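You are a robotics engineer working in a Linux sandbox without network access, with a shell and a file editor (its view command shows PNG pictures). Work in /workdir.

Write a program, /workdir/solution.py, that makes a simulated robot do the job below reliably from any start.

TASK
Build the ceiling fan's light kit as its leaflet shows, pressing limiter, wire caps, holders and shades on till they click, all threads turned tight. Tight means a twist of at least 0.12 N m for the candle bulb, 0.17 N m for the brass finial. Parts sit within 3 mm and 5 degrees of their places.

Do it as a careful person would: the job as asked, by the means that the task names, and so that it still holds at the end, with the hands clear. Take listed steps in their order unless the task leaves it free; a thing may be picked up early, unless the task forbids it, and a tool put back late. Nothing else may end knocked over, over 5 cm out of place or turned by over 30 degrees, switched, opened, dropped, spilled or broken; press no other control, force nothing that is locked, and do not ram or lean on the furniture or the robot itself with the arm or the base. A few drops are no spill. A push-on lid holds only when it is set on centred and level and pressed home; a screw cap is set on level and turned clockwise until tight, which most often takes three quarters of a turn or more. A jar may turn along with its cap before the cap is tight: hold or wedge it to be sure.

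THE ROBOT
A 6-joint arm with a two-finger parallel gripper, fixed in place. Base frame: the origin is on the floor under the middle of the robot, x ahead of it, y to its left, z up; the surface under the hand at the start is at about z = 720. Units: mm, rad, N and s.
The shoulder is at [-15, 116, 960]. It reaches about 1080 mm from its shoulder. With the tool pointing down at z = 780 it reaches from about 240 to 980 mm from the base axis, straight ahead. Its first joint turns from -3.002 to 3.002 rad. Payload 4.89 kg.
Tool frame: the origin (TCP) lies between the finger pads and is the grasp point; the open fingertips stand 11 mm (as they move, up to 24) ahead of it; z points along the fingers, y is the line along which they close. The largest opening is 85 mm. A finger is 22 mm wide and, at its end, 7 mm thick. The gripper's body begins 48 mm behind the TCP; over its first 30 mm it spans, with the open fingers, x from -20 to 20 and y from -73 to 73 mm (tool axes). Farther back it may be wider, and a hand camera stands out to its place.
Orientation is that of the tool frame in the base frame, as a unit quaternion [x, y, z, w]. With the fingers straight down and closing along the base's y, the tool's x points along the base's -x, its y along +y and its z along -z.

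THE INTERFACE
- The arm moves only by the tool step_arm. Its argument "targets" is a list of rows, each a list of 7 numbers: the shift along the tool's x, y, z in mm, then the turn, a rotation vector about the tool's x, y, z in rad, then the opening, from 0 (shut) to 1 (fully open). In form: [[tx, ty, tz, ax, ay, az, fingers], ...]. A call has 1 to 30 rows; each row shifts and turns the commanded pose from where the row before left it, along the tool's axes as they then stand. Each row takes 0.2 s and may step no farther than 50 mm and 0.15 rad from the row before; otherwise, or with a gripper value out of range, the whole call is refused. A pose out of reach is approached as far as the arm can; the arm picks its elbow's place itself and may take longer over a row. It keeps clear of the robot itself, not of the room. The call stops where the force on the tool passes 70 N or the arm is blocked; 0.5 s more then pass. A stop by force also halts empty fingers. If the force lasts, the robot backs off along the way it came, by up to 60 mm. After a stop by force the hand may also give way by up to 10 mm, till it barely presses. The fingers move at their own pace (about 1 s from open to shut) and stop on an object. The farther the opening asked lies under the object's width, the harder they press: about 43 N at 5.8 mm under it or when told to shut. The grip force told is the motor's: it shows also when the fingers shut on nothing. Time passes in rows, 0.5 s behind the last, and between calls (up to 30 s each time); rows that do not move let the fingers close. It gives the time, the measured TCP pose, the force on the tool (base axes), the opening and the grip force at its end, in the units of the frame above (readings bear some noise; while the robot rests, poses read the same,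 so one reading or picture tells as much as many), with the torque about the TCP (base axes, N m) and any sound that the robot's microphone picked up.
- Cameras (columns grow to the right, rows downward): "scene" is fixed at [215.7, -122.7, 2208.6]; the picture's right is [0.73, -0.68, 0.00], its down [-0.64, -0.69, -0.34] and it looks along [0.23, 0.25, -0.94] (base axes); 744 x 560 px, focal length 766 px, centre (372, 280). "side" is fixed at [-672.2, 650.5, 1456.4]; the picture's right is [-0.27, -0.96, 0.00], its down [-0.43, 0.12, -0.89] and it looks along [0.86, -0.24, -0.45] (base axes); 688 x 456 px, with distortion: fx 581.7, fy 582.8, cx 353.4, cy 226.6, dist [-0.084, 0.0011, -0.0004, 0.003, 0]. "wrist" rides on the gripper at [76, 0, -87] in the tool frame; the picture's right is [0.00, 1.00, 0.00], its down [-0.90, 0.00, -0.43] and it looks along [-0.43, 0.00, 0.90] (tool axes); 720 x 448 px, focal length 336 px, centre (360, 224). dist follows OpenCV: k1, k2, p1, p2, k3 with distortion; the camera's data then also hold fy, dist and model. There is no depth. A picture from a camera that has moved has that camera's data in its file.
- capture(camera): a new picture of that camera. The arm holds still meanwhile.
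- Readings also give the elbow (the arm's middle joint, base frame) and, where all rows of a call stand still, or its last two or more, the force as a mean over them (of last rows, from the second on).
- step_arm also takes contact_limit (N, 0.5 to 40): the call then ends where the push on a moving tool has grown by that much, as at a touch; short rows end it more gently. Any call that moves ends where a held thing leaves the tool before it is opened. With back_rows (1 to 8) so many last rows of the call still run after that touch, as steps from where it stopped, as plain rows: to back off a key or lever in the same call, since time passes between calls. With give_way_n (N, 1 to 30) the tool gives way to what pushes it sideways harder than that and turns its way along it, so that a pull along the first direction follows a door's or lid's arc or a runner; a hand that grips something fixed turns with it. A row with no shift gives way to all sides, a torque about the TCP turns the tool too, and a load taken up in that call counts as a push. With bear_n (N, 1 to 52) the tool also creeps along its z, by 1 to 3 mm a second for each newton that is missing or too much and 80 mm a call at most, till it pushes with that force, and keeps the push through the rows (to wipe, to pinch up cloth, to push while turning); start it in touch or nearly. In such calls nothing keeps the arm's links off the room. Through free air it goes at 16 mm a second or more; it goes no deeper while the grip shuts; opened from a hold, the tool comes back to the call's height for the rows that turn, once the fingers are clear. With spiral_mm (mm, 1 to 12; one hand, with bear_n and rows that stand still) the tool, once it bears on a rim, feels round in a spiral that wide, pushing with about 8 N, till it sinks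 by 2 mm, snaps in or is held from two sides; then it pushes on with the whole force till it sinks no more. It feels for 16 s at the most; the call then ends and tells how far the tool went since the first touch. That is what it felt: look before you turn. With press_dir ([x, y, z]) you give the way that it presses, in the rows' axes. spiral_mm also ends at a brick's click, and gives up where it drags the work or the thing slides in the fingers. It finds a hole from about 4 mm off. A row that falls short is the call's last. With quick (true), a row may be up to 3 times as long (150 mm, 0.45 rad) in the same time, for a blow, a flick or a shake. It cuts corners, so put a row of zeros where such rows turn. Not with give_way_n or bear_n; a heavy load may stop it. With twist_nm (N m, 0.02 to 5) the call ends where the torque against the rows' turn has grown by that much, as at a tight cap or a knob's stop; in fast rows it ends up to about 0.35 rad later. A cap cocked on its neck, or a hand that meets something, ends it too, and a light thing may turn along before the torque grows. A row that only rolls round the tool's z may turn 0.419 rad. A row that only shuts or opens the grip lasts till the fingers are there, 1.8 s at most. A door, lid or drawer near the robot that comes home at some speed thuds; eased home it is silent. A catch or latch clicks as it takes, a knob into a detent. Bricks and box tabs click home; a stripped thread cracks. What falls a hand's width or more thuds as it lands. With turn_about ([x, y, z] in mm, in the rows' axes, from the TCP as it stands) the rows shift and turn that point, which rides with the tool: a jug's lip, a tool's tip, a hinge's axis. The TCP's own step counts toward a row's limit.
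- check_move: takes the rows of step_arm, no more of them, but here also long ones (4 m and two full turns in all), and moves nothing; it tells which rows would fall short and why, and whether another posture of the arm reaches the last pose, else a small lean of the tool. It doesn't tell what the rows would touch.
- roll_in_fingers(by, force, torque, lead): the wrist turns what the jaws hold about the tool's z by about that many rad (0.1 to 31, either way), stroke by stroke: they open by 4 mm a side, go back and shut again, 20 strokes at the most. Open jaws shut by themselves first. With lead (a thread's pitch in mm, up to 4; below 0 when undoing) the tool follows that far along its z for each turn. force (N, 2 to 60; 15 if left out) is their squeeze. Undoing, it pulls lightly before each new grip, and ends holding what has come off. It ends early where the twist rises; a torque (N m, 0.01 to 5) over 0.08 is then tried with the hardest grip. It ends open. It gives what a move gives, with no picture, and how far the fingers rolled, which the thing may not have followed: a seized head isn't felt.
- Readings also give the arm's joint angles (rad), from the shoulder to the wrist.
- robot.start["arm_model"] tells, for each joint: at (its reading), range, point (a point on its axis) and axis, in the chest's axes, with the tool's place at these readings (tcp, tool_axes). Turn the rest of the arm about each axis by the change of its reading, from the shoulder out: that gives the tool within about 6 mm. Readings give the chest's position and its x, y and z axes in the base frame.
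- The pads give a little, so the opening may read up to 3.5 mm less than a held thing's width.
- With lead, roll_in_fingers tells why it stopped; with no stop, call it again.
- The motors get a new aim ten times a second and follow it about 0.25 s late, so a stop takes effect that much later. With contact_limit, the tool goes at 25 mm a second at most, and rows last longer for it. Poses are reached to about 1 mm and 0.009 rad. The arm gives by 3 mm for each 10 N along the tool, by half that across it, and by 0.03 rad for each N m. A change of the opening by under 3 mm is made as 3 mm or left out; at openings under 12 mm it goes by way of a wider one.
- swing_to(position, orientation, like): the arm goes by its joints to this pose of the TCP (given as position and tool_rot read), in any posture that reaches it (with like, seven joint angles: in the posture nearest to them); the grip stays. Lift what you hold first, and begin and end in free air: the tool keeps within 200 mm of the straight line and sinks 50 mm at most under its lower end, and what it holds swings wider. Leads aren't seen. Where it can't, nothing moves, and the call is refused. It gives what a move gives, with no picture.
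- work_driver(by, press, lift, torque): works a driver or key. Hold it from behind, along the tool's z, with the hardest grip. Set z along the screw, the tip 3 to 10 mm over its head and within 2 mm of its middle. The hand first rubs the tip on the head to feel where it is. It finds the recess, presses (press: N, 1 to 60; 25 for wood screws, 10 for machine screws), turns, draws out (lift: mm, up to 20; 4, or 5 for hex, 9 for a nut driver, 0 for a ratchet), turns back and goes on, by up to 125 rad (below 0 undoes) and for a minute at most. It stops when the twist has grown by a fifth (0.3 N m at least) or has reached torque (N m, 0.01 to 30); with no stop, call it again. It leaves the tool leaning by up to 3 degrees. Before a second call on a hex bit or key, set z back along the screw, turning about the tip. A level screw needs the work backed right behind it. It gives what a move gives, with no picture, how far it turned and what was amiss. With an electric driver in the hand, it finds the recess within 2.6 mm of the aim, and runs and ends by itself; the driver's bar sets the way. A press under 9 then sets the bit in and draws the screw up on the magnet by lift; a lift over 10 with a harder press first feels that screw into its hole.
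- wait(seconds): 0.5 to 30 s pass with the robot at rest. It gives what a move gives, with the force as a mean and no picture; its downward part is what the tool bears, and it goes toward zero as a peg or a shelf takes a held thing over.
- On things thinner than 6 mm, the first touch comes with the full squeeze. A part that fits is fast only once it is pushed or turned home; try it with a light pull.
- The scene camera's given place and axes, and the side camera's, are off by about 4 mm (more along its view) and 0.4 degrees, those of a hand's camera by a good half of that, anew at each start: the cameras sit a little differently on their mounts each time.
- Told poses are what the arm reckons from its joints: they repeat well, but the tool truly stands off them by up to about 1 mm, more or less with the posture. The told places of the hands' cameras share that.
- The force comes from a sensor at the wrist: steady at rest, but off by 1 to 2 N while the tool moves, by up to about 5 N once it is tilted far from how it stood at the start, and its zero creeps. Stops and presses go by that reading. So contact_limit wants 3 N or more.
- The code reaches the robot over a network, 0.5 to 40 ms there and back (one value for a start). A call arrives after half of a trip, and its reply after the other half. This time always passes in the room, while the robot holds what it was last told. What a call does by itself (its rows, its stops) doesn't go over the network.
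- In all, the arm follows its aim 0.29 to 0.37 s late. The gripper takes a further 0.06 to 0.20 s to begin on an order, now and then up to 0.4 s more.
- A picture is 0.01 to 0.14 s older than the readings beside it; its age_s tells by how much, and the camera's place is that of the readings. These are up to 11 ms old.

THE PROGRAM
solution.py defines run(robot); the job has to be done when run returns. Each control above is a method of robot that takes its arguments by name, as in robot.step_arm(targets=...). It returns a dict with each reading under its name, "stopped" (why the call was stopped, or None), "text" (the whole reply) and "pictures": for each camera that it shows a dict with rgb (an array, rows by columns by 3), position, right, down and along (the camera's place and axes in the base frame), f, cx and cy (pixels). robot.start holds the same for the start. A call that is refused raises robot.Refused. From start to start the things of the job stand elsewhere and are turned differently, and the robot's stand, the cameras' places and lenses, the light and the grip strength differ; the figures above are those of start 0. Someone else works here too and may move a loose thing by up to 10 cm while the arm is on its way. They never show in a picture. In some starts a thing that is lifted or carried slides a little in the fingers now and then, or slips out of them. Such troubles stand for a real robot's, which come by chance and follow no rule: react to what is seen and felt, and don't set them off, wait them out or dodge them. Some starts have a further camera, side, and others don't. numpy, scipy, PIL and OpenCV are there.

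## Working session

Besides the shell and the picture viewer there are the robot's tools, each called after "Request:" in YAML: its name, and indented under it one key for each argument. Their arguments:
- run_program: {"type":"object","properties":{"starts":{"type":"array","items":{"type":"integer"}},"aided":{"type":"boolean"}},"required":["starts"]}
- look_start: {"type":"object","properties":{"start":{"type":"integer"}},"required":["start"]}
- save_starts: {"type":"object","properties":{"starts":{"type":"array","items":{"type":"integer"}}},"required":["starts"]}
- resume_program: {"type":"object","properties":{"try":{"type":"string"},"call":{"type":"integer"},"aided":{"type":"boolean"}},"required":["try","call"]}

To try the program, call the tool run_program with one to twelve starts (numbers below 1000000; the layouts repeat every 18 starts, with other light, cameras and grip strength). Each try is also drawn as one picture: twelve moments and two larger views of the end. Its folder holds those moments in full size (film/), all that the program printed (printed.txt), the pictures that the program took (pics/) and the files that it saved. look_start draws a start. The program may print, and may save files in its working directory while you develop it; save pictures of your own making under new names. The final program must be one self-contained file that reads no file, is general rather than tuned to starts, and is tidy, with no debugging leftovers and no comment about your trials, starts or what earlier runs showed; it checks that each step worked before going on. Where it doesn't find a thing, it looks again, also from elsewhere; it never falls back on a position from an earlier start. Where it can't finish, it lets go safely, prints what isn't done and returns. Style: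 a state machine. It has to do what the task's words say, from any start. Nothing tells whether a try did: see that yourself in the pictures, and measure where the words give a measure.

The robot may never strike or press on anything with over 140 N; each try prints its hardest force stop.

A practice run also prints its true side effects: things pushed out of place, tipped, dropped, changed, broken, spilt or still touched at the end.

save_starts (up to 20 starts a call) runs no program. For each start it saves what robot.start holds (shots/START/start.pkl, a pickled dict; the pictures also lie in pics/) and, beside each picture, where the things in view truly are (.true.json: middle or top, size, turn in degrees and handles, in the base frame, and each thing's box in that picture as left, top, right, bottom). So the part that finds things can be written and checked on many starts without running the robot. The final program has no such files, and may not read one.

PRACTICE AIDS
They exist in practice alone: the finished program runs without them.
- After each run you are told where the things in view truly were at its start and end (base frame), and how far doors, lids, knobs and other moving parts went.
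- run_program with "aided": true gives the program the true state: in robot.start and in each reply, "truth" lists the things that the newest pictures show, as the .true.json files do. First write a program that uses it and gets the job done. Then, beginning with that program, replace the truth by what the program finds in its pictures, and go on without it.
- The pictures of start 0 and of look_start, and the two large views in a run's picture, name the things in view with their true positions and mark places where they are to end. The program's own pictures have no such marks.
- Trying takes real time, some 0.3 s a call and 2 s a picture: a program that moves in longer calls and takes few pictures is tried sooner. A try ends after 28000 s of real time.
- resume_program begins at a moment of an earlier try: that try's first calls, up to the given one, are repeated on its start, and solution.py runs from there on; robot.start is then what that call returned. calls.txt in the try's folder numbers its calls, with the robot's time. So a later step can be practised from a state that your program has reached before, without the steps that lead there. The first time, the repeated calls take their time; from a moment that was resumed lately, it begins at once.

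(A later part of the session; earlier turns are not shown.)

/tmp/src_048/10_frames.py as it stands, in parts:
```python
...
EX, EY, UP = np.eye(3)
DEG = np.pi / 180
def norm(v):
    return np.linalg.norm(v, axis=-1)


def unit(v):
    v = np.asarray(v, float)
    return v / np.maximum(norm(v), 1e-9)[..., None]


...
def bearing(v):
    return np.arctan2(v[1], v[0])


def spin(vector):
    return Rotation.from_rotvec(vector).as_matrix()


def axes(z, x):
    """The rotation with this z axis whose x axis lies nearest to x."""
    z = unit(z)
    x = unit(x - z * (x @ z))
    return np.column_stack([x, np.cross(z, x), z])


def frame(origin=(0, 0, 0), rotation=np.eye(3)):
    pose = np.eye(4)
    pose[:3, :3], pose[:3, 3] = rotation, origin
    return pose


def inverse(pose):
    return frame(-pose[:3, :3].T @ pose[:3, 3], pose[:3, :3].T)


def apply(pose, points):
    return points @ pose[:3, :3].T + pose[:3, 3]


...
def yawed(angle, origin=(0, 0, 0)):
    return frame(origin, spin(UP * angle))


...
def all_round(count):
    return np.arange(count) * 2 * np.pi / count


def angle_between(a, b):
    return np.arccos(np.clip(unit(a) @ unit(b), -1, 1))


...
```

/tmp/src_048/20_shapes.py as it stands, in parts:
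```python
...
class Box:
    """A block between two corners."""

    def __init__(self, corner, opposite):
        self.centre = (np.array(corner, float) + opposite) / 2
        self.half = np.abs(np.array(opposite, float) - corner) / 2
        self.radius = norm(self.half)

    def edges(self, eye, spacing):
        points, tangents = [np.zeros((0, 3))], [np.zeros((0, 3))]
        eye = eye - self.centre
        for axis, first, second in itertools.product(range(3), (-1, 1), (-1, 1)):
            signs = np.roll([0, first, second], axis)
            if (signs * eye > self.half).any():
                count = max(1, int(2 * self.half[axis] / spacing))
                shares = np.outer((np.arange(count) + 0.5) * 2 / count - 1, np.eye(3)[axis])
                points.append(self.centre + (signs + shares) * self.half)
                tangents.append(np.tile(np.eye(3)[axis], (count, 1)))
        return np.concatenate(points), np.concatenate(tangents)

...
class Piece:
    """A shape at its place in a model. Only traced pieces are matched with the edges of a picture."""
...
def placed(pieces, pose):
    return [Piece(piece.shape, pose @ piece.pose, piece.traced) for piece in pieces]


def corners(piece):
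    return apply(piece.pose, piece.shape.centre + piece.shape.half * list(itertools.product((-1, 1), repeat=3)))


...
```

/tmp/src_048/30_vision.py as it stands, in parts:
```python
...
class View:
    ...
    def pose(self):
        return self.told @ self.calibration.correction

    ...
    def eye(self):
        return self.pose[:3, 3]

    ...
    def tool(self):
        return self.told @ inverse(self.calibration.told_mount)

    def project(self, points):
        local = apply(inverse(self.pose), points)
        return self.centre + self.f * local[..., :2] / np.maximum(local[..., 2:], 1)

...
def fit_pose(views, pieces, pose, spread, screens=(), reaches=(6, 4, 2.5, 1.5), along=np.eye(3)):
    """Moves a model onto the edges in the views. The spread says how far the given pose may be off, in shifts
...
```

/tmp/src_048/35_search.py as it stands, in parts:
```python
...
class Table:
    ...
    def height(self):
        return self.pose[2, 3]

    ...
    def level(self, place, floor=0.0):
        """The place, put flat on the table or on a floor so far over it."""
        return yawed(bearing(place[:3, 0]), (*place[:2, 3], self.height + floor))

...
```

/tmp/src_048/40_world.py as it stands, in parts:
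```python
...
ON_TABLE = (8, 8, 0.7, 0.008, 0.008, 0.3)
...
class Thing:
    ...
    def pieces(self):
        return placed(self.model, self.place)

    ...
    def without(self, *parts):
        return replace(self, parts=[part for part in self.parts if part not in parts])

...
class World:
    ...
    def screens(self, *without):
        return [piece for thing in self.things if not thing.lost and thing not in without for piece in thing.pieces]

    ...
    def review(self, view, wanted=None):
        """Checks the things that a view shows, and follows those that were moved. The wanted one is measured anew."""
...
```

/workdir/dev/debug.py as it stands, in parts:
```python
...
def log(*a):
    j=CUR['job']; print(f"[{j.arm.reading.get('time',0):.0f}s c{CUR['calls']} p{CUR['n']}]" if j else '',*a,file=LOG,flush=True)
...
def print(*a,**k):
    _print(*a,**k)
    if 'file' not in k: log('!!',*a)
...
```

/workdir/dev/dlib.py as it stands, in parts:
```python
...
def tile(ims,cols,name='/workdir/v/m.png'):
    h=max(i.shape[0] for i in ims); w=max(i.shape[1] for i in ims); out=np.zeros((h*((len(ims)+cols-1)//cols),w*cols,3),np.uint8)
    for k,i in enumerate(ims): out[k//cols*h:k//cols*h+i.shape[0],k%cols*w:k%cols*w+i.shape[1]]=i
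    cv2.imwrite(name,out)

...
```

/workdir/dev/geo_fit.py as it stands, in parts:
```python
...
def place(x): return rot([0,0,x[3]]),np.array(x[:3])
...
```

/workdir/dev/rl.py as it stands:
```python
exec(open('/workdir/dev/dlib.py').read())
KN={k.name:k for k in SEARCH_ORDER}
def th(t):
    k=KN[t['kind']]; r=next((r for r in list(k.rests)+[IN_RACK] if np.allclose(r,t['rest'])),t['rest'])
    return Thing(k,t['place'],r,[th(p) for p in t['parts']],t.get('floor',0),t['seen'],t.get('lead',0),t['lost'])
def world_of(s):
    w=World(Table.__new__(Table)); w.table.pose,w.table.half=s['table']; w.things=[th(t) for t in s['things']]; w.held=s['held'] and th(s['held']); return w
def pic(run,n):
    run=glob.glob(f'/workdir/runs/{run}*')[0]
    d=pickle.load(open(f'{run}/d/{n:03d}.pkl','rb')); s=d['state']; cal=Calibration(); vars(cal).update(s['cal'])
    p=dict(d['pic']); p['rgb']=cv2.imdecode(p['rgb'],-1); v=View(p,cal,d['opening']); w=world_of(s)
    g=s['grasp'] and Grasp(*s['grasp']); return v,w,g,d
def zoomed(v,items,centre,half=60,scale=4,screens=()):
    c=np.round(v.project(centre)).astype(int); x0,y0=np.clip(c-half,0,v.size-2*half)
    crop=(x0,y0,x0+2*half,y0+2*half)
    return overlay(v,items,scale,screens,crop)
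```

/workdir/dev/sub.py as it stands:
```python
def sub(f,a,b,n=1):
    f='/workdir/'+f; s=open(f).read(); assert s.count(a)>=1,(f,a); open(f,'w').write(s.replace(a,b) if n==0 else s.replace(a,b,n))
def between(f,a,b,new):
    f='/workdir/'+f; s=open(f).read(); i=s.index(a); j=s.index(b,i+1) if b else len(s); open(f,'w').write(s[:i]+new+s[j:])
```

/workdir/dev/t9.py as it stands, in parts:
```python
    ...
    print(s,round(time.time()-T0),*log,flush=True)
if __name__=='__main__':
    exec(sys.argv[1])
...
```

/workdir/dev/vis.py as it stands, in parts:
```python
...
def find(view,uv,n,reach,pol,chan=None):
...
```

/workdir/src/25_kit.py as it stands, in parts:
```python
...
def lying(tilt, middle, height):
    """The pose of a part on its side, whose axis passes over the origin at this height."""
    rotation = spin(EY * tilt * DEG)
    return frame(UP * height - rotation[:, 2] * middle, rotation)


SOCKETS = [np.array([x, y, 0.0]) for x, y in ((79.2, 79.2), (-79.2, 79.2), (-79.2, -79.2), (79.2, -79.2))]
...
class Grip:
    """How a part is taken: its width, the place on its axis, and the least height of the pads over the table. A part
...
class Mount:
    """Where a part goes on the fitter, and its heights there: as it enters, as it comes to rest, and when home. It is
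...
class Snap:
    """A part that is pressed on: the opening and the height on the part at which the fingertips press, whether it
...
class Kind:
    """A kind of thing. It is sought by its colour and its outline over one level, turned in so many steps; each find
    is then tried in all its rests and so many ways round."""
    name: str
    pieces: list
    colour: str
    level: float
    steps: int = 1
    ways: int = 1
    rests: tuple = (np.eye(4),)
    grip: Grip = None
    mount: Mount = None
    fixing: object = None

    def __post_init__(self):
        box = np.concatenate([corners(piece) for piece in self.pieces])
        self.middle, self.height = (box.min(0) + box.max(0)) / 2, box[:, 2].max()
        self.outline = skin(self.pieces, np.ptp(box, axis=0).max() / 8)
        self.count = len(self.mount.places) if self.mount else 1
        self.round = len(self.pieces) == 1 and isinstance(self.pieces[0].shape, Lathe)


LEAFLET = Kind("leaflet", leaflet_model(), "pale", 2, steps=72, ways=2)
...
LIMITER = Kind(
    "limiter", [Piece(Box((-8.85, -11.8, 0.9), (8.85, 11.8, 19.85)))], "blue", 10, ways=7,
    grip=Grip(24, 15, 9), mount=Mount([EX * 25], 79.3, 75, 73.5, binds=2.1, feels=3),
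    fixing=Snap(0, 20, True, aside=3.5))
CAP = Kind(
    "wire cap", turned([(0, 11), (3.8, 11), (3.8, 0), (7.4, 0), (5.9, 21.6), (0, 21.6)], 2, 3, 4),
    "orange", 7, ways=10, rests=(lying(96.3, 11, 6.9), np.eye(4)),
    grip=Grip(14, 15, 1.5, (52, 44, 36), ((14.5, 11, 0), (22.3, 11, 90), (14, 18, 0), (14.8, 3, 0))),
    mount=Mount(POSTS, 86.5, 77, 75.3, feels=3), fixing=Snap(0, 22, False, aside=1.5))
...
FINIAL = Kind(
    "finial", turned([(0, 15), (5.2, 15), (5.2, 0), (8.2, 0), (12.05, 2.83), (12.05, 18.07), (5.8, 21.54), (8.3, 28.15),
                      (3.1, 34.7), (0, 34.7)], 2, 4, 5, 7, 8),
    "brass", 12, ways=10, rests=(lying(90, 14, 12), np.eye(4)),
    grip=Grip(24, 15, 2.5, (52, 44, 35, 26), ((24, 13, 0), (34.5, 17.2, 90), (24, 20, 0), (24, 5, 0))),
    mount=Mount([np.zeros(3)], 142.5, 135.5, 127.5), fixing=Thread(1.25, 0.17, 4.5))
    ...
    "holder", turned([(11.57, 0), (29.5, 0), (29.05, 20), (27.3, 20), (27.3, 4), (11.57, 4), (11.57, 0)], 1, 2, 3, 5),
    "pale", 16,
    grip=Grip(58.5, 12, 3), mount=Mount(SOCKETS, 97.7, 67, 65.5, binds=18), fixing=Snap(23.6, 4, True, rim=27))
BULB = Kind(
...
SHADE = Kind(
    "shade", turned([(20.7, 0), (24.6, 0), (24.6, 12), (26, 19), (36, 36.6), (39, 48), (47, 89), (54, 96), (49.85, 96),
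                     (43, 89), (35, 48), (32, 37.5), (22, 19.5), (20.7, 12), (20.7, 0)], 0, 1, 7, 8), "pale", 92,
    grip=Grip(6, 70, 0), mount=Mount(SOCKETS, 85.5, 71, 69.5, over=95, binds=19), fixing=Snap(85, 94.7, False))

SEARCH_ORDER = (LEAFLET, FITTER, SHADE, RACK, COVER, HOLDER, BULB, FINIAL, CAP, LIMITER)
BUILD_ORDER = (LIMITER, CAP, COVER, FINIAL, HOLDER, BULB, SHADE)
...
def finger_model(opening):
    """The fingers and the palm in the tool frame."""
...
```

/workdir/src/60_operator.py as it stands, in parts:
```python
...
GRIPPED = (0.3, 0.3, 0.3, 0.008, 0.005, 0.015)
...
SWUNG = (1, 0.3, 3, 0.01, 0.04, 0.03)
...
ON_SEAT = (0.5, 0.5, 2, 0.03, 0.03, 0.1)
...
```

View /workdir/v/m.png

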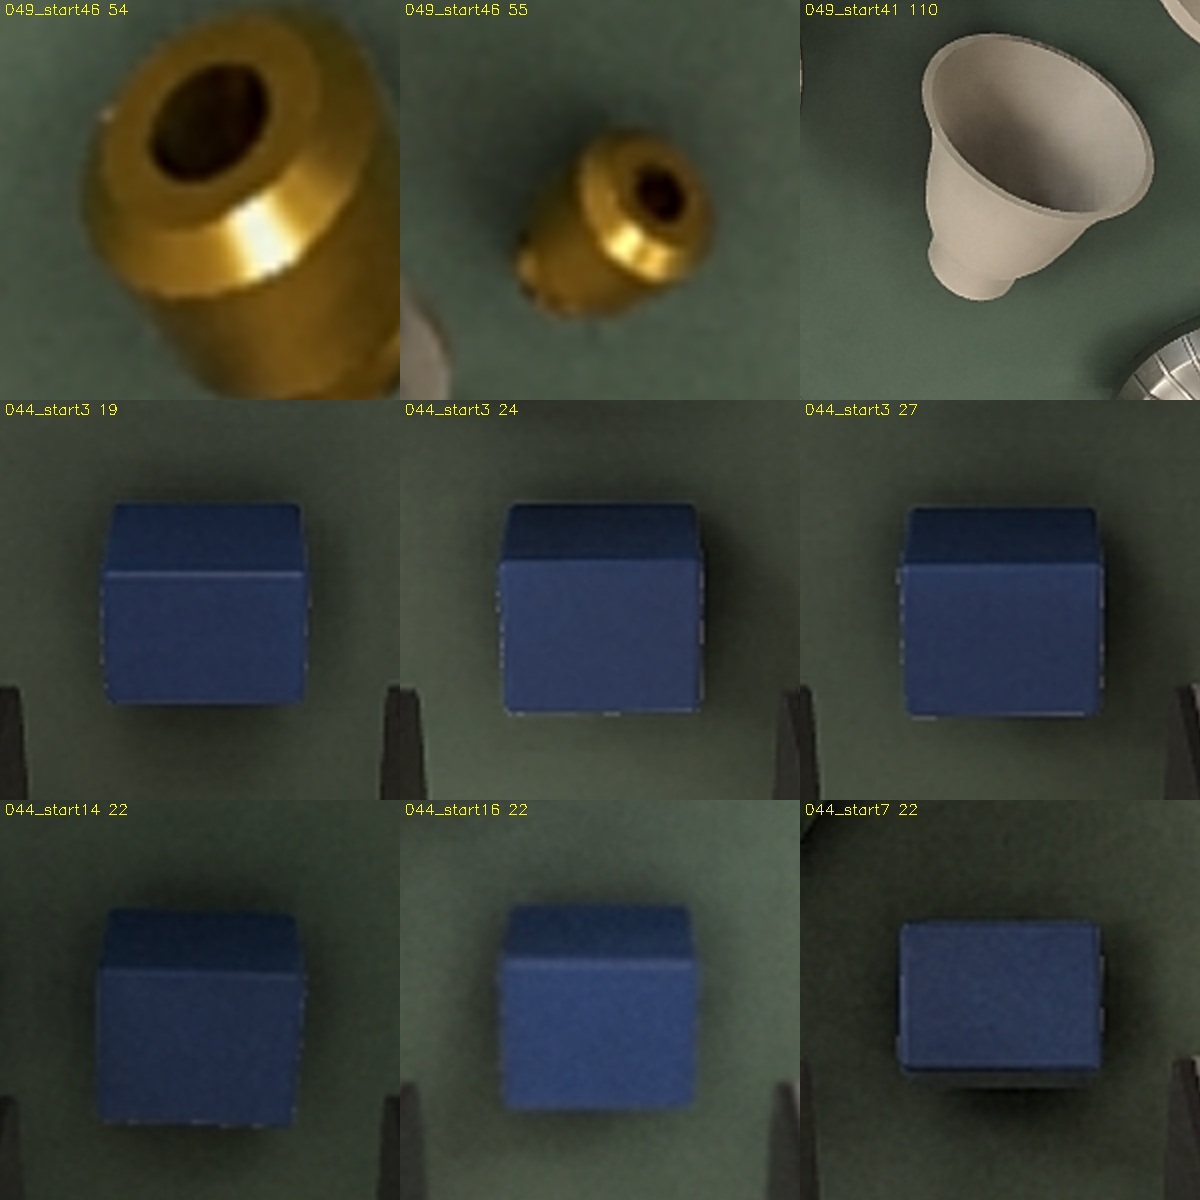

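```bash
cd /workdir && cat > dev/t49.py <<'E'
exec(open('/workdir/dev/rl.py').read())
np.set_printoptions(precision=1,suppress=True)
def free(run,ns,kind,p,tilts,mid,h):
    V=[pic(run,n) for n in ns]; w=V[0][1]; best=None
    for tilt in tilts:
        for a in all_round(16):
            P=yawed(a,(*p,w.table.height))@lying(tilt,mid,h)
            f=fit_pose([v[0] for v in V],kind.pieces,P,(8,8,3,.2,.2,.2),(),(8,6,4,2.5,2,1.5))
            if best is None or f.score>best.score: best=f
    print(run,kind.name,'score %.2f'%best.score,'tilt',angle_between(best.pose[:3,2],UP)/DEG,'mid',apply(best.pose,UP*mid)-UP*w.table.height,'azim',bearing(best.pose[:3,2])/DEG)
free('049_start46',[53,54,55,56],FINIAL,(451,116),(110,125,140),14,14)
free('049_start46',[54,56,58,60],FINIAL,(451,116),(110,125,140),14,14)
free('049_start41',[110,111,112],SHADE,(332,381),(73,),48,38)
E
python3 dev/t49.py; grep -h -E "limiter|wire cap|holder" /dev/null; python3 - <<'E'
import glob,re
for s in (3,14,16,7):
    print(s,[l.strip()[:110] for l in open(f'/workdir/runs/044_start{s}/log.txt') if 'truth-est' in l and ('limiter' in l or 'in hand' in l or 'part off' in l)][:0], [l.strip()[:90] for l in open(f'/workdir/runs/044_start{s}/log.txt') if '!!' in l or 'snap' in l][:9])
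E
```

```text
049_start46 finial score 0.66 tilt 114.80395033187709 mid [450.6 122.8  11.4] azim 55.49614639248307
049_start46 finial score 0.66 tilt 113.97818331893376 mid [450.1 122.8  12.5] azim 56.85110260910266
049_start41 shade score 0.57 tilt 73.10455649254146 mid [332.8 381.1  38.1] azim 92.7311133149289
3 [] ['[107s c47 p19] !! limiter: the part slipped out of the fingers', '[150s c63 p24] !! limiter: the part slipped out of the fingers', '[223s c109 p31] !! limiter: it does not go into its seat', '[265s c140 p33] !! limiter: it does not go into its seat', '[306s c171 p35] !! limiter: it does not go into its seat', '[380s c218 p40] !! limiter: it does not go into its seat', '[424s c249 p42] !! limiter: it does not go into its seat', '[467s c280 p44] !! limiter: it does not go into its seat', '[542s c326 p49] !! limiter: it does not go into its seat']
14 [] ['[108s c46 p19] !! limiter: the part slipped out of the fingers', '[135s c58 p22] !! limiter: the part slipped out of the fingers', '[224s c110 p31] !! limiter: it did not click', '[247s c125 p33] !! limiter: it did not click', '[270s c140 p35] !! limiter: it did not click', '[293s c155 p37] !! limiter: it did not click', '[316s c170 p39] !! limiter: it did not click', '[339s c185 p41] !! limiter: it did not click', '[362s c200 p43] !! limiter: it did not click']
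16 [] ['[102s c47 p19] !! limiter: the part slipped out of the fingers', '[137s c62 p23] !! limiter: the part slipped out of the fingers', '[191s c85 p29] !! limiter: the fingers did not close on the limiter', '[211s c95 p31] !! limiter: the fingers did not close on the limiter', '[230s c105 p33] !! limiter: the fingers did not close on the limiter', '[249s c115 p35] !! limiter: the fingers did not close on the limiter', '[268s c125 p37] !! limiter: the fingers did not close on the limiter', '[288s c135 p39] !! limiter: the fingers did not close on the limiter', '[308s c145 p41] !! limiter: the fingers did not close on the limiter']
7 [] ['[105s c47 p19] !! limiter: the part slipped out of the fingers', '[169s c74 p25] !! limiter: the part slipped out of the fingers', '[210s c96 p32] !! limiter: it does not go into its seat', '[227s c109 p36] !! limiter: it does not go into its seat', '[240s c118 p38] !! limiter: it does not go into its seat', '[328s c168 p45] !! limiter: it does not go into its seat', '[369s c199 p47] !! limiter: it does not go into its seat', '[411s c230 p49] !! limiter: it does not go into its seat', '[488s c277 p54] !! limiter: it does not go into its seat']
```

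```bash
cd /workdir && python3 - <<'E'
exec(open('/workdir/dev/sub.py').read())
K='src/25_kit.py'
sub(K,'''    """The pose of a part on its side, whose axis passes over the origin at this height."""''','''    """The pose of a tilted part whose axis passes over the origin, with this place on it at this height."""''')
sub(K,'''    is then tried in all its rests and so many ways round."""''','''    is then tried in all its rests and so many ways round. Falls are further rests that it takes only by accident."""''')
sub(K,'''    rests: tuple = (np.eye(4),)
''','''    rests: tuple = (np.eye(4),)
    falls: tuple = ()
''')
sub(K,'''        self.round = len(self.pieces) == 1 and isinstance(self.pieces[0].shape, Lathe)
''','''        self.round = len(self.pieces) == 1 and isinstance(self.pieces[0].shape, Lathe)
        self.turns = all_round(24 if self.round else 2)
''')
sub(K,'''"blue", 10, ways=7,
    grip=Grip(24, 15, 9), mount''','''"blue", 10, ways=7,
    falls=(lying(90, 10, 9), lying(90, 10, 12) @ yawed(90 * DEG)),
    grip=Grip(24, 15, 9, holds=((23.6, 10, 0), (17.7, 10, 90))), mount''')
sub(K,'''rests=(lying(96.3, 11, 6.9), np.eye(4)),
''','''rests=(lying(96.3, 11, 6.9), np.eye(4)), falls=(lying(180, 11, 10.8),),
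''')
sub(K,'''rests=(lying(90, 14, 12), np.eye(4)),
''','''rests=(lying(90, 14, 12), np.eye(4)), falls=(lying(114, 14, 12.5), lying(180, 14, 20.7)),
''')
sub(K,'''    "pale", 16,
    grip=Grip(58.5, 12, 3), mount=Mount(SOCKETS, 97.7, 67, 65.5, binds=18), fixing=Snap(23.6, 4, True, rim=27))''','''    "pale", 16, ways=2, falls=(lying(91, 10, 29.3), lying(180, 10, 10)),
    grip=Grip(58.5, 12, 3, holds=((58.5, 10, 0),)),
    mount=Mount(SOCKETS, 97.7, 67, 65.5, binds=18), fixing=Snap(23.6, 4, True, rim=27))''')
sub(K,'''(20.7, 12), (20.7, 0)], 0, 1, 7, 8), "pale", 92,
    grip=Grip(6, 70, 0), mount=Mount(SOCKETS, 85.5, 71, 69.5, over=95, binds=19), fixing=Snap(85, 94.7, False))''','''(20.7, 12), (20.7, 0)], 0, 1, 7, 8),
    "pale", 92, ways=2, falls=(lying(73, 48, 38), lying(180, 48, 48)),
    grip=Grip(6, 70, 0, holds=((49.2, 2, 0),)),
    mount=Mount(SOCKETS, 85.5, 71, 69.5, over=95, binds=19), fixing=Snap(85, 94.7, False))''')
E
cat > dev/t50.py <<'E'
exec(open('/workdir/dev/rl.py').read())
np.set_printoptions(precision=2,suppress=True)
def sc(run,n):
    v,w,g,d=pic(run,n); t=next((t for t in w.things if t.kind is LIMITER),None)
    if not t: return
    out=[]
    for rest in LIMITER.rests+LIMITER.falls:
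        out.append(max(fit_pose([v],placed(LIMITER.pieces,rest),w.table.level(t.place@yawed(a)),ON_TABLE,()).score for a in all_round(4)))
    tr=[(q['tilt'],q['centre'][2]) for q in d['truth'] or [] if 'limiter' in q['name']]
    print(run,n,np.array(out),round(norm(v.eye-t.middle)),tr)
for run,ns in (('044_start3',(18,19,23,24,26,27)),('044_start14',(17,18,21,22,24)),('044_start16',(18,19,21,22,25,26)),('044_start7',(18,19,21,22,24,25,28,29))):
    for n in ns: sc(run,n)
E
python3 dev/t50.py
```

```text
044_start3 18 [0.84 0.67 0.44] 179 []
044_start3 19 [0.86 0.67 0.41] 165 []
044_start3 23 [0.2  0.24 0.37] 179 []
044_start3 24 [0.54 0.59 0.39] 166 []
044_start3 26 [0.6  0.66 0.43] 180 []
044_start3 27 [0.56 0.58 0.39] 166 []
044_start14 17 [0.8  0.48 0.67] 173 []
044_start14 18 [0.78 0.45 0.56] 163 []
044_start14 21 [0.6  0.67 0.51] 254 []
044_start14 22 [0.59 0.61 0.42] 164 []
044_start14 24 [0.44 0.46 0.59] 259 []
044_start16 18 [0.69 0.54 0.39] 184 []
044_start16 19 [0.75 0.58 0.39] 170 []
044_start16 21 [0.33 0.36 0.36] 183 []
044_start16 22 [0.59 0.57 0.4 ] 170 []
044_start16 25 [0.58 0.6  0.49] 284 []
044_start16 26 [0.77 0.76 0.9 ] 181 []
044_start7 18 [0.8  0.64 0.46] 177 []
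044_start7 19 [0.77 0.62 0.46] 164 []
044_start7 21 [0.58 0.54 0.43] 283 []
044_start7 22 [0.67 0.42 0.45] 170 []
044_start7 24 [0.89 0.7  0.46] 217 []
044_start7 25 [0.74 0.67 0.44] 164 []
044_start7 28 [0.58 0.47 0.56] 164 []
```

```bash
cd /workdir && sed -n 1,93p src/30_vision.py | grep -n -A14 "def shows"; cat > dev/t51.py <<'E'
exec(open('/workdir/dev/rl.py').read())
# offsets of each box edge against the picture, for a sharp 18x24x20 box
np.set_printoptions(precision=2,suppress=True)
ims=[]
for run,n,dims in (('044_start3',19,(18,24,20)),('044_start3',24,(20,24,18)),('044_start3',27,(20,24,18)),('044_start14',22,(20,24,18)),('044_start16',22,(20,24,18)),('044_start7',22,(18,24,20))):
    v,w,g,d=pic(run,n); t=next(t for t in w.things if t.kind is LIMITER); x,y,z=dims
    P=[Piece(Box((-x/2,-y/2,0),(x/2,y/2,z)))]
    f=max((fit_pose([v],P,w.table.level(t.place@yawed(a)),ON_TABLE,()) for a in all_round(2)),key=score_of)
    im=zoomed(v,[(P,f.pose)],apply(f.pose,UP*10),36,6); im=np.clip(255*(im/255.)**0.6,0,255).astype(np.uint8); cv2.putText(im,f'{run} {n} {f.score:.2f}',(4,14),0,0.5,(0,255,255)); ims.append(im)
cv2.imwrite('/workdir/v/m.png',np.vstack([np.hstack(ims[i:i+3]) for i in range(0,len(ims),3)]))
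E
python3 dev/t51.py
```

```text
81:    def shows(self, points, screens=()):
82-        """Whether each point lies in the picture and in front of the hand and of these pieces."""
83-        pixels, rays = self.project(points), points - self.eye
84-        seen = ((pixels > 3) & (pixels < self.size - 4)).all(1)
85-        if seen.any():
86-            shares = first_hits(self.hand + list(screens), self.eye, rays[seen])
87-            seen[seen] = (1 - shares) * norm(rays[seen]) < 3
88-        return seen
89-
90-    def sample(self, image, pixels):
91-        pixels = np.asarray(pixels, np.float32)
92-        return cv2.remap(image, pixels[..., 0], pixels[..., 1], cv2.INTER_LINEAR, borderMode=cv2.BORDER_REPLICATE)
93-
```

View /workdir/v/m.png

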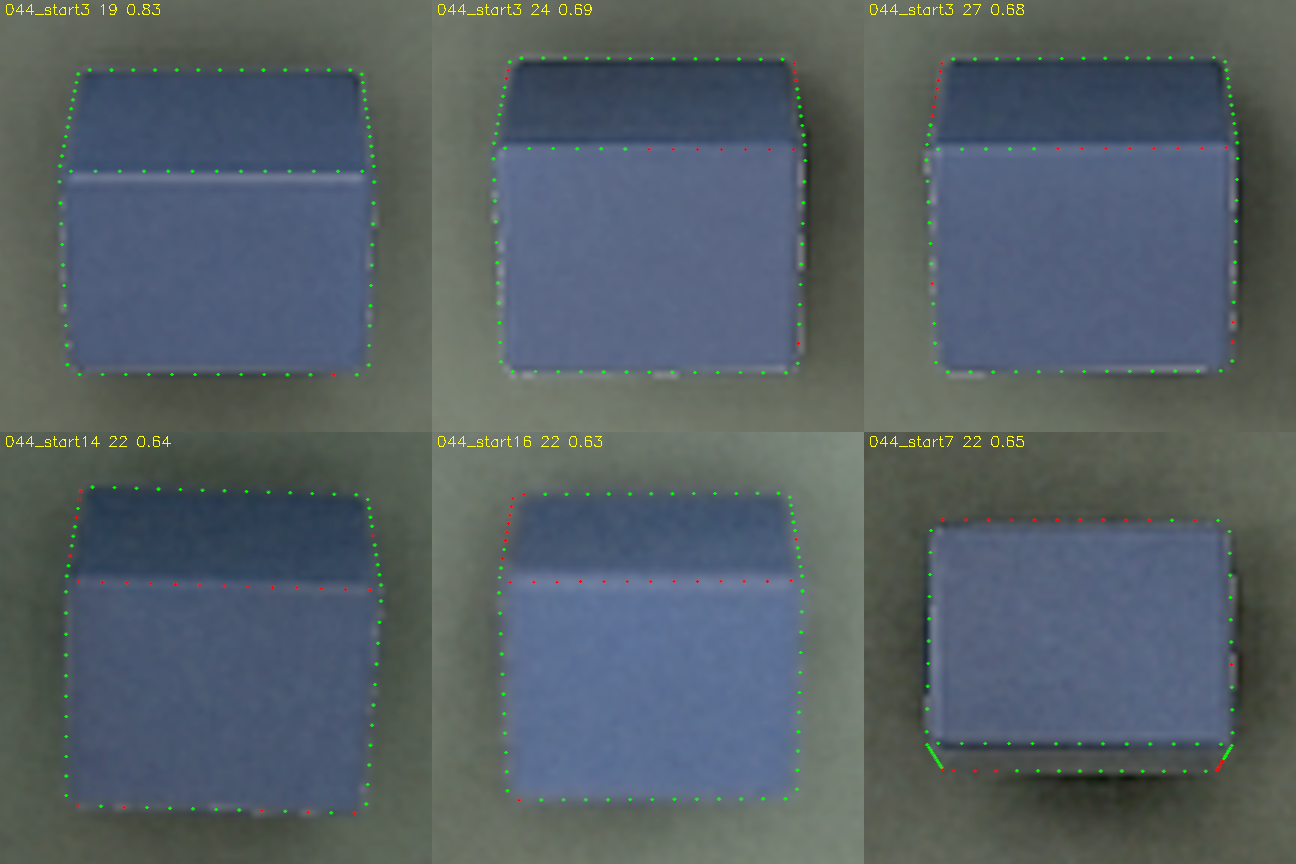

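```bash
cd /workdir && cat > dev/t52.py <<'E'
exec(open('/workdir/dev/rl.py').read())
import re
np.set_printoptions(precision=2,suppress=True,linewidth=200)
class Bev(Box):
    def __init__(s,a,b,bevel,mode): Box.__init__(s,a,b); s.bevel=bevel; s.mode=mode
    def edges(self, eye, spacing):
        points, tangents = [np.zeros((0, 3))], [np.zeros((0, 3))]
        eye = eye - self.centre
        for axis, first, second in itertools.product(range(3), (-1, 1), (-1, 1)):
            signs = np.roll([0, first, second], axis)
            facing = signs * eye > self.half
            if facing.any():
                if facing.sum()==2:
                    if self.mode==0: continue
                    inset=np.abs(signs)*0.5 if self.mode==1 else np.eye(3)[np.argmax(signs*eye-self.half)]
                else: inset = facing if signs@(eye-signs*self.half)>0 else np.abs(signs)-facing
                count = max(1, int(2 * self.half[axis] / spacing))
                shares = np.outer((np.arange(count) + 0.5) * 2 / count - 1, np.eye(3)[axis])
                points.append(self.centre + signs*(self.half-self.bevel*inset) + shares * (self.half-self.bevel))
                tangents.append(np.tile(np.eye(3)[axis], (count, 1)))
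        return np.concatenate(points), np.concatenate(tangents)
S=[]
for f in sorted(glob.glob('/workdir/runs/04[5689]_start*/log.txt'))[::2]:
    ns=[int(m) for m in re.findall(r' p(\d+)\] +saw limiter \[',open(f).read())][:2]
    for n in ns:
        v,w,g,d=pic(f.split('/')[-2]+'/',n); t=next((t for t in w.things if t.kind is LIMITER),None)
        if t: S.append((v,w.table,t.place,0))
for run,ns in (('044_start3',(24,26,27)),('044_start14',(21,22)),('044_start16',(22,))):
    for n in ns: v,w,g,d=pic(run,n); S.append((v,w.table,next(t for t in w.things if t.kind is LIMITER).place,1))
def scores(dims,bevel,mode,rests=(0,)):
    x,y,z=dims; P=[Piece(Bev((-x/2,-y/2,0),(x/2,y/2,z),bevel,mode))]; R=(np.eye(4),lying(90,z/2,x/2),lying(90,z/2,y/2)@yawed(90*DEG))
    return np.array([[max(fit_pose([v],placed(P,R[r]),T.level(p@yawed(a)),ON_TABLE,()).score for a in ((0,np.pi/2) if r==2 else (0,))) for r in rests]+[k] for v,T,p,k in S])
if __name__=='__main__':
    print(len(S))
    for mode in (0,1,2):
        for dims,b in (((18,24,20),0.6),((18,24,20),0.9),((18,24,20),1.2),((18,24,20),1.6)):
            s=scores(dims,b,mode,(0,1,2)); u=s[s[:,3]==0]; d=s[s[:,3]==1]
            m=u[:,0]-u[:,1:3].max(1)
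            print(mode,dims,b,'upright',u[:,:3].mean(0),'margin min %.2f mean %.2f'%(m.min(),m.mean()),'side',d[:,:3].mean(0),'margin',d[:,1]-d[:,[0,2]].max(1))
E
python3 dev/t52.py
```

```text
Traceback (most recent call last):
  File "/workdir/dev/t52.py", line 26, in <module>
    v,w,g,d=pic(f.split('/')[-2]+'/',n); t=next((t for t in w.things if t.kind is LIMITER),None)
            ~~~^^^^^^^^^^^^^^^^^^^^^^^^
  File "<string>", line 10, in pic
NotADirectoryError: [Errno 20] Not a directory: '/workdir/runs/045_start14/state_395.pkl/d/017.pkl'
```

```bash
cd /workdir && sed -i "s#pic(f.split('/')\[-2\]+'/',n)#pic(f.split('/')[-2],n)#" dev/t52.py && sed -i "s#run=glob.glob(f'/workdir/runs/{run}\*')\[0\]#run=sorted(glob.glob(f'/workdir/runs/{run}*'))[0]#" dev/rl.py && python3 dev/t52.py
```

```text
38
0 (18, 24, 20) 0.6 upright [0.74 0.66 0.43] margin min -0.08 mean 0.07 side [0.63 0.73 0.47] margin [0.11 0.09 0.1  0.17 0.03 0.06]
0 (18, 24, 20) 0.9 upright [0.72 0.68 0.45] margin min -0.14 mean 0.03 side [0.61 0.69 0.51] margin [ 0.14  0.03  0.05  0.04 -0.01  0.01]
0 (18, 24, 20) 1.2 upright [0.68 0.67 0.46] margin min -0.22 mean -0.01 side [0.62 0.65 0.56] margin [-0.02  0.   -0.02 -0.   -0.02  0.05]
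0 (18, 24, 20) 1.6 upright [0.62 0.65 0.49] margin min -0.21 mean -0.04 side [0.63 0.62 0.62] margin [-0.03 -0.03 -0.05  0.04 -0.06 -0.02]
1 (18, 24, 20) 0.6 upright [0.75 0.57 0.45] margin min 0.07 mean 0.18 side [0.57 0.66 0.45] margin [ 0.11  0.13  0.08  0.17  0.05 -0.02]
1 (18, 24, 20) 0.9 upright [0.73 0.59 0.47] margin min -0.00 mean 0.13 side [0.56 0.63 0.46] margin [ 0.07  0.12  0.04  0.05  0.05 -0.04]
1 (18, 24, 20) 1.2 upright [0.69 0.6  0.48] margin min -0.07 mean 0.08 side [0.55 0.64 0.49] margin [ 0.08  0.17  0.03  0.07  0.11 -0.  ]
1 (18, 24, 20) 1.6 upright [0.65 0.6  0.47] margin min -0.15 mean 0.04 side [0.53 0.64 0.52] margin [ 0.14  0.18  0.06  0.07  0.11 -0.01]
2 (18, 24, 20) 0.6 upright [0.75 0.57 0.44] margin min 0.06 mean 0.18 side [0.57 0.74 0.48] margin [0.21 0.18 0.16 0.17 0.14 0.14]
2 (18, 24, 20) 0.9 upright [0.72 0.58 0.46] margin min -0.01 mean 0.13 side [0.58 0.72 0.5 ] margin [0.18 0.08 0.14 0.15 0.1  0.18]
2 (18, 24, 20) 1.2 upright [0.7  0.58 0.47] margin min -0.01 mean 0.11 side [0.65 0.68 0.54] margin [ 0.02 -0.02  0.03  0.11 -0.02  0.08]
2 (18, 24, 20) 1.6 upright [0.68 0.55 0.53] margin min -0.04 mean 0.10 side [0.7  0.6  0.56] margin [-0.1  -0.13 -0.09  0.04 -0.2  -0.08]
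```

```bash
cd /workdir && cat > dev/t53.py <<'E'
exec(open('/workdir/dev/t52.py').read().split("if __name__")[0])
def scores(P,R): return np.array([[max(fit_pose([v],placed(P,R[r]),T.level(p@yawed(a)),ON_TABLE,()).score for a in ((0,np.pi/2) if r==2 else (0,))) for r in range(3)]+[k] for v,T,p,k in S])
def show(name,s):
    u=s[s[:,3]==0]; d=s[s[:,3]==1]; m=u[:,0]-u[:,1:3].max(1)
    print(name,'upright',u[:,:3].mean(0),'margin min %.2f mean %.2f'%(m.min(),m.mean()),'side',d[:,:3].mean(0),'margin',d[:,1]-d[:,[0,2]].max(1))
R=(np.eye(4),lying(90,10,9),lying(90,10,12)@yawed(90*DEG))
show('now',scores(LIMITER.pieces,R))
for e in (0,0.15,0.3): show(f'sharp{e}',scores([Piece(Box((e-9,e-12,e),(9-e,12-e,20-e)))],R))
for e,b in ((0,0.3),(0,0.45),(-0.1,0.6),(-0.2,0.8),(0.1,0.4)): show(f'bev{e},{b}',scores([Piece(Bev((e-9,e-12,e),(9-e,12-e,20-e),b,2))],R))
E
python3 dev/t53.py
```

```text
now upright [0.73 0.57 0.43] margin min 0.04 mean 0.15 side [0.58 0.61 0.42] margin [ 0.05  0.06  0.02  0.07  0.01 -0.03]
sharp0 upright [0.73 0.51 0.4 ] margin min 0.07 mean 0.22 side [0.57 0.69 0.44] margin [0.1  0.18 0.06 0.2  0.08 0.07]
sharp0.15 upright [0.76 0.54 0.43] margin min 0.11 mean 0.21 side [0.59 0.67 0.44] margin [0.12 0.16 0.06 0.17 0.02 0.  ]
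sharp0.3 upright [0.72 0.54 0.45] margin min 0.02 mean 0.16 side [0.58 0.64 0.44] margin [ 0.09  0.14  0.06  0.12  0.02 -0.06]
bev0,0.3 upright [0.76 0.54 0.42] margin min 0.10 mean 0.22 side [0.57 0.73 0.47] margin [0.16 0.23 0.12 0.19 0.11 0.1 ]
bev0,0.45 upright [0.76 0.55 0.43] margin min 0.09 mean 0.20 side [0.57 0.74 0.47] margin [0.22 0.21 0.16 0.18 0.13 0.11]
bev-0.1,0.6 upright [0.74 0.54 0.42] margin min 0.06 mean 0.20 side [0.55 0.75 0.47] margin [0.24 0.25 0.16 0.2  0.17 0.17]
bev-0.2,0.8 upright [0.7  0.52 0.41] margin min 0.03 mean 0.17 side [0.51 0.76 0.46] margin [0.27 0.3  0.18 0.23 0.23 0.2 ]
bev0.1,0.4 upright [0.76 0.57 0.46] margin min 0.05 mean 0.18 side [0.59 0.71 0.47] margin [0.18 0.15 0.12 0.14 0.09 0.05]
```

```bash
cd /workdir && python3 - <<'E'
exec(open('/workdir/dev/sub.py').read())
S='src/20_shapes.py'
sub(S,'''    """A block between two corners."""

    def __init__(self, corner, opposite):
''','''    """A block between two corners, whose edges may have a small bevel."""

    def __init__(self, corner, opposite, bevel=0.0):
        self.bevel = bevel
''')
sub(S,'''            if (signs * eye > self.half).any():
''','''            facing = signs * eye - np.abs(signs) * self.half
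            if facing.max() > 0:
                inset = self.bevel * np.eye(3)[facing.argmax() if facing.sum() > 0 else facing.argmin()]
''')
sub(S,'''self.centre + (signs + shares) * self.half)''','''self.centre + signs * (self.half - inset) + shares * (self.half - self.bevel))''')
sub('src/25_kit.py','Box((-8.85, -11.8, 0.9), (8.85, 11.8, 19.85))','Box((-9, -12, 0), (9, 12, 20), 0.45)')
sub('src/25_kit.py','holds=((23.6, 10, 0), (17.7, 10, 90))','holds=((24, 10, 0), (18, 10, 90))')
E
cat > dev/t54.py <<'E'
exec(open('/workdir/dev/rl.py').read())
import re
np.set_printoptions(precision=2,suppress=True,linewidth=200)
OLD=[Piece(Box((-8.85, -11.8, 0.9), (8.85, 11.8, 19.85)))]; NEW=LIMITER.pieces
H=[];E=[]
for f in sorted(glob.glob('/workdir/runs/04[5689]_start*/log.txt')):
    run=f.split('/')[-2]; T=open(f).read(); T=T[:T.find('FETCH wire cap')]
    for n in [int(m) for m in re.findall(r' p(\d+)\] +part off home',T)][:1]:
        v,w,g,d=pic(run,n); F=w.fitter; w.review(v,F); part=F.parts[0]; scr=w.screens(F)+F.without(part).pieces; row=[]
        for P in (OLD,NEW):
            ft=max((fit_pose([v],P,F.place@frame(EX*25+UP*z,part.place[:3,:3]),ON_SEAT,scr) for z in (73.5,77)),key=score_of); p=inverse(F.place)@ft.pose
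            row+=[ft.score,*(p[:3,3]-(25,0,73.5)),angle_between(p[:3,2],UP)/DEG]
        E.append(row)
    for n in [int(m)+1 for m in re.findall(r'INSERT limiter.*\n.* p(\d+)\] +in hand',T)][:1]:
        v,w,g,d=pic(run,n); tool=v.tool; tk=d['state']['taken']; down = unit(-tool[2, :3] * (1, 0, 1)); along = tool[:3, :3] @ axes(down, np.cross(EY, down)); pads = placed(finger_model(d['opening'] - 2.5), tool); row=[]
        for P in (OLD,NEW):
            pc=placed(P,inverse(tk)); st=fit_pose([v],pc,tool,GRIPPED,pads,(3,2,1.5,1.5),along)
            sl=max((fit_pose([v],pc,tool@frame(down*a,spin(EY*b)),SWUNG,pads,along=along) for a in (0,4,8) for b in (0,-.15,.15)),key=score_of)
            pts=apply(inverse(tk),LIMITER.outline); row+=[st.score,sl.score,norm(v.project(apply(sl.pose,pts))-v.project(apply(tool,pts))).mean()]
        H.append(row)
        if row[5]>2 or row[2]>2: print(run,np.array(row))
E=np.array(E);H=np.array(H); print('seat mean',E.mean(0),'\nmaxabs',np.abs(E).max(0),'\nmin',E.min(0)); print('hand',H.mean(0),H.min(0))
E
python3 dev/t54.py
```

```text
045_start24 [0.58 0.64 2.95 0.51 0.67 2.41]
046_start28 [0.29 0.72 3.42 0.29 0.73 2.85]
048_start36 [0.24 0.54 3.63 0.32 0.46 3.24]
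049_start41 [0.48 0.67 1.67 0.47 0.58 2.57]
049_start46 [0.6  0.74 2.65 0.48 0.72 2.11]
seat mean [ 0.72  0.13  0.05  0.74  0.96  0.75 -0.    0.05  0.07  1.52] 
maxabs [0.83 0.41 0.22 3.52 1.58 0.87 0.13 0.2  3.32 2.31] 
min [ 0.64 -0.14 -0.16 -0.41  0.15  0.62 -0.13 -0.18 -1.01  0.25]
hand [0.59 0.67 1.02 0.55 0.66 1.17] [0.24 0.49 0.28 0.29 0.46 0.42]
```

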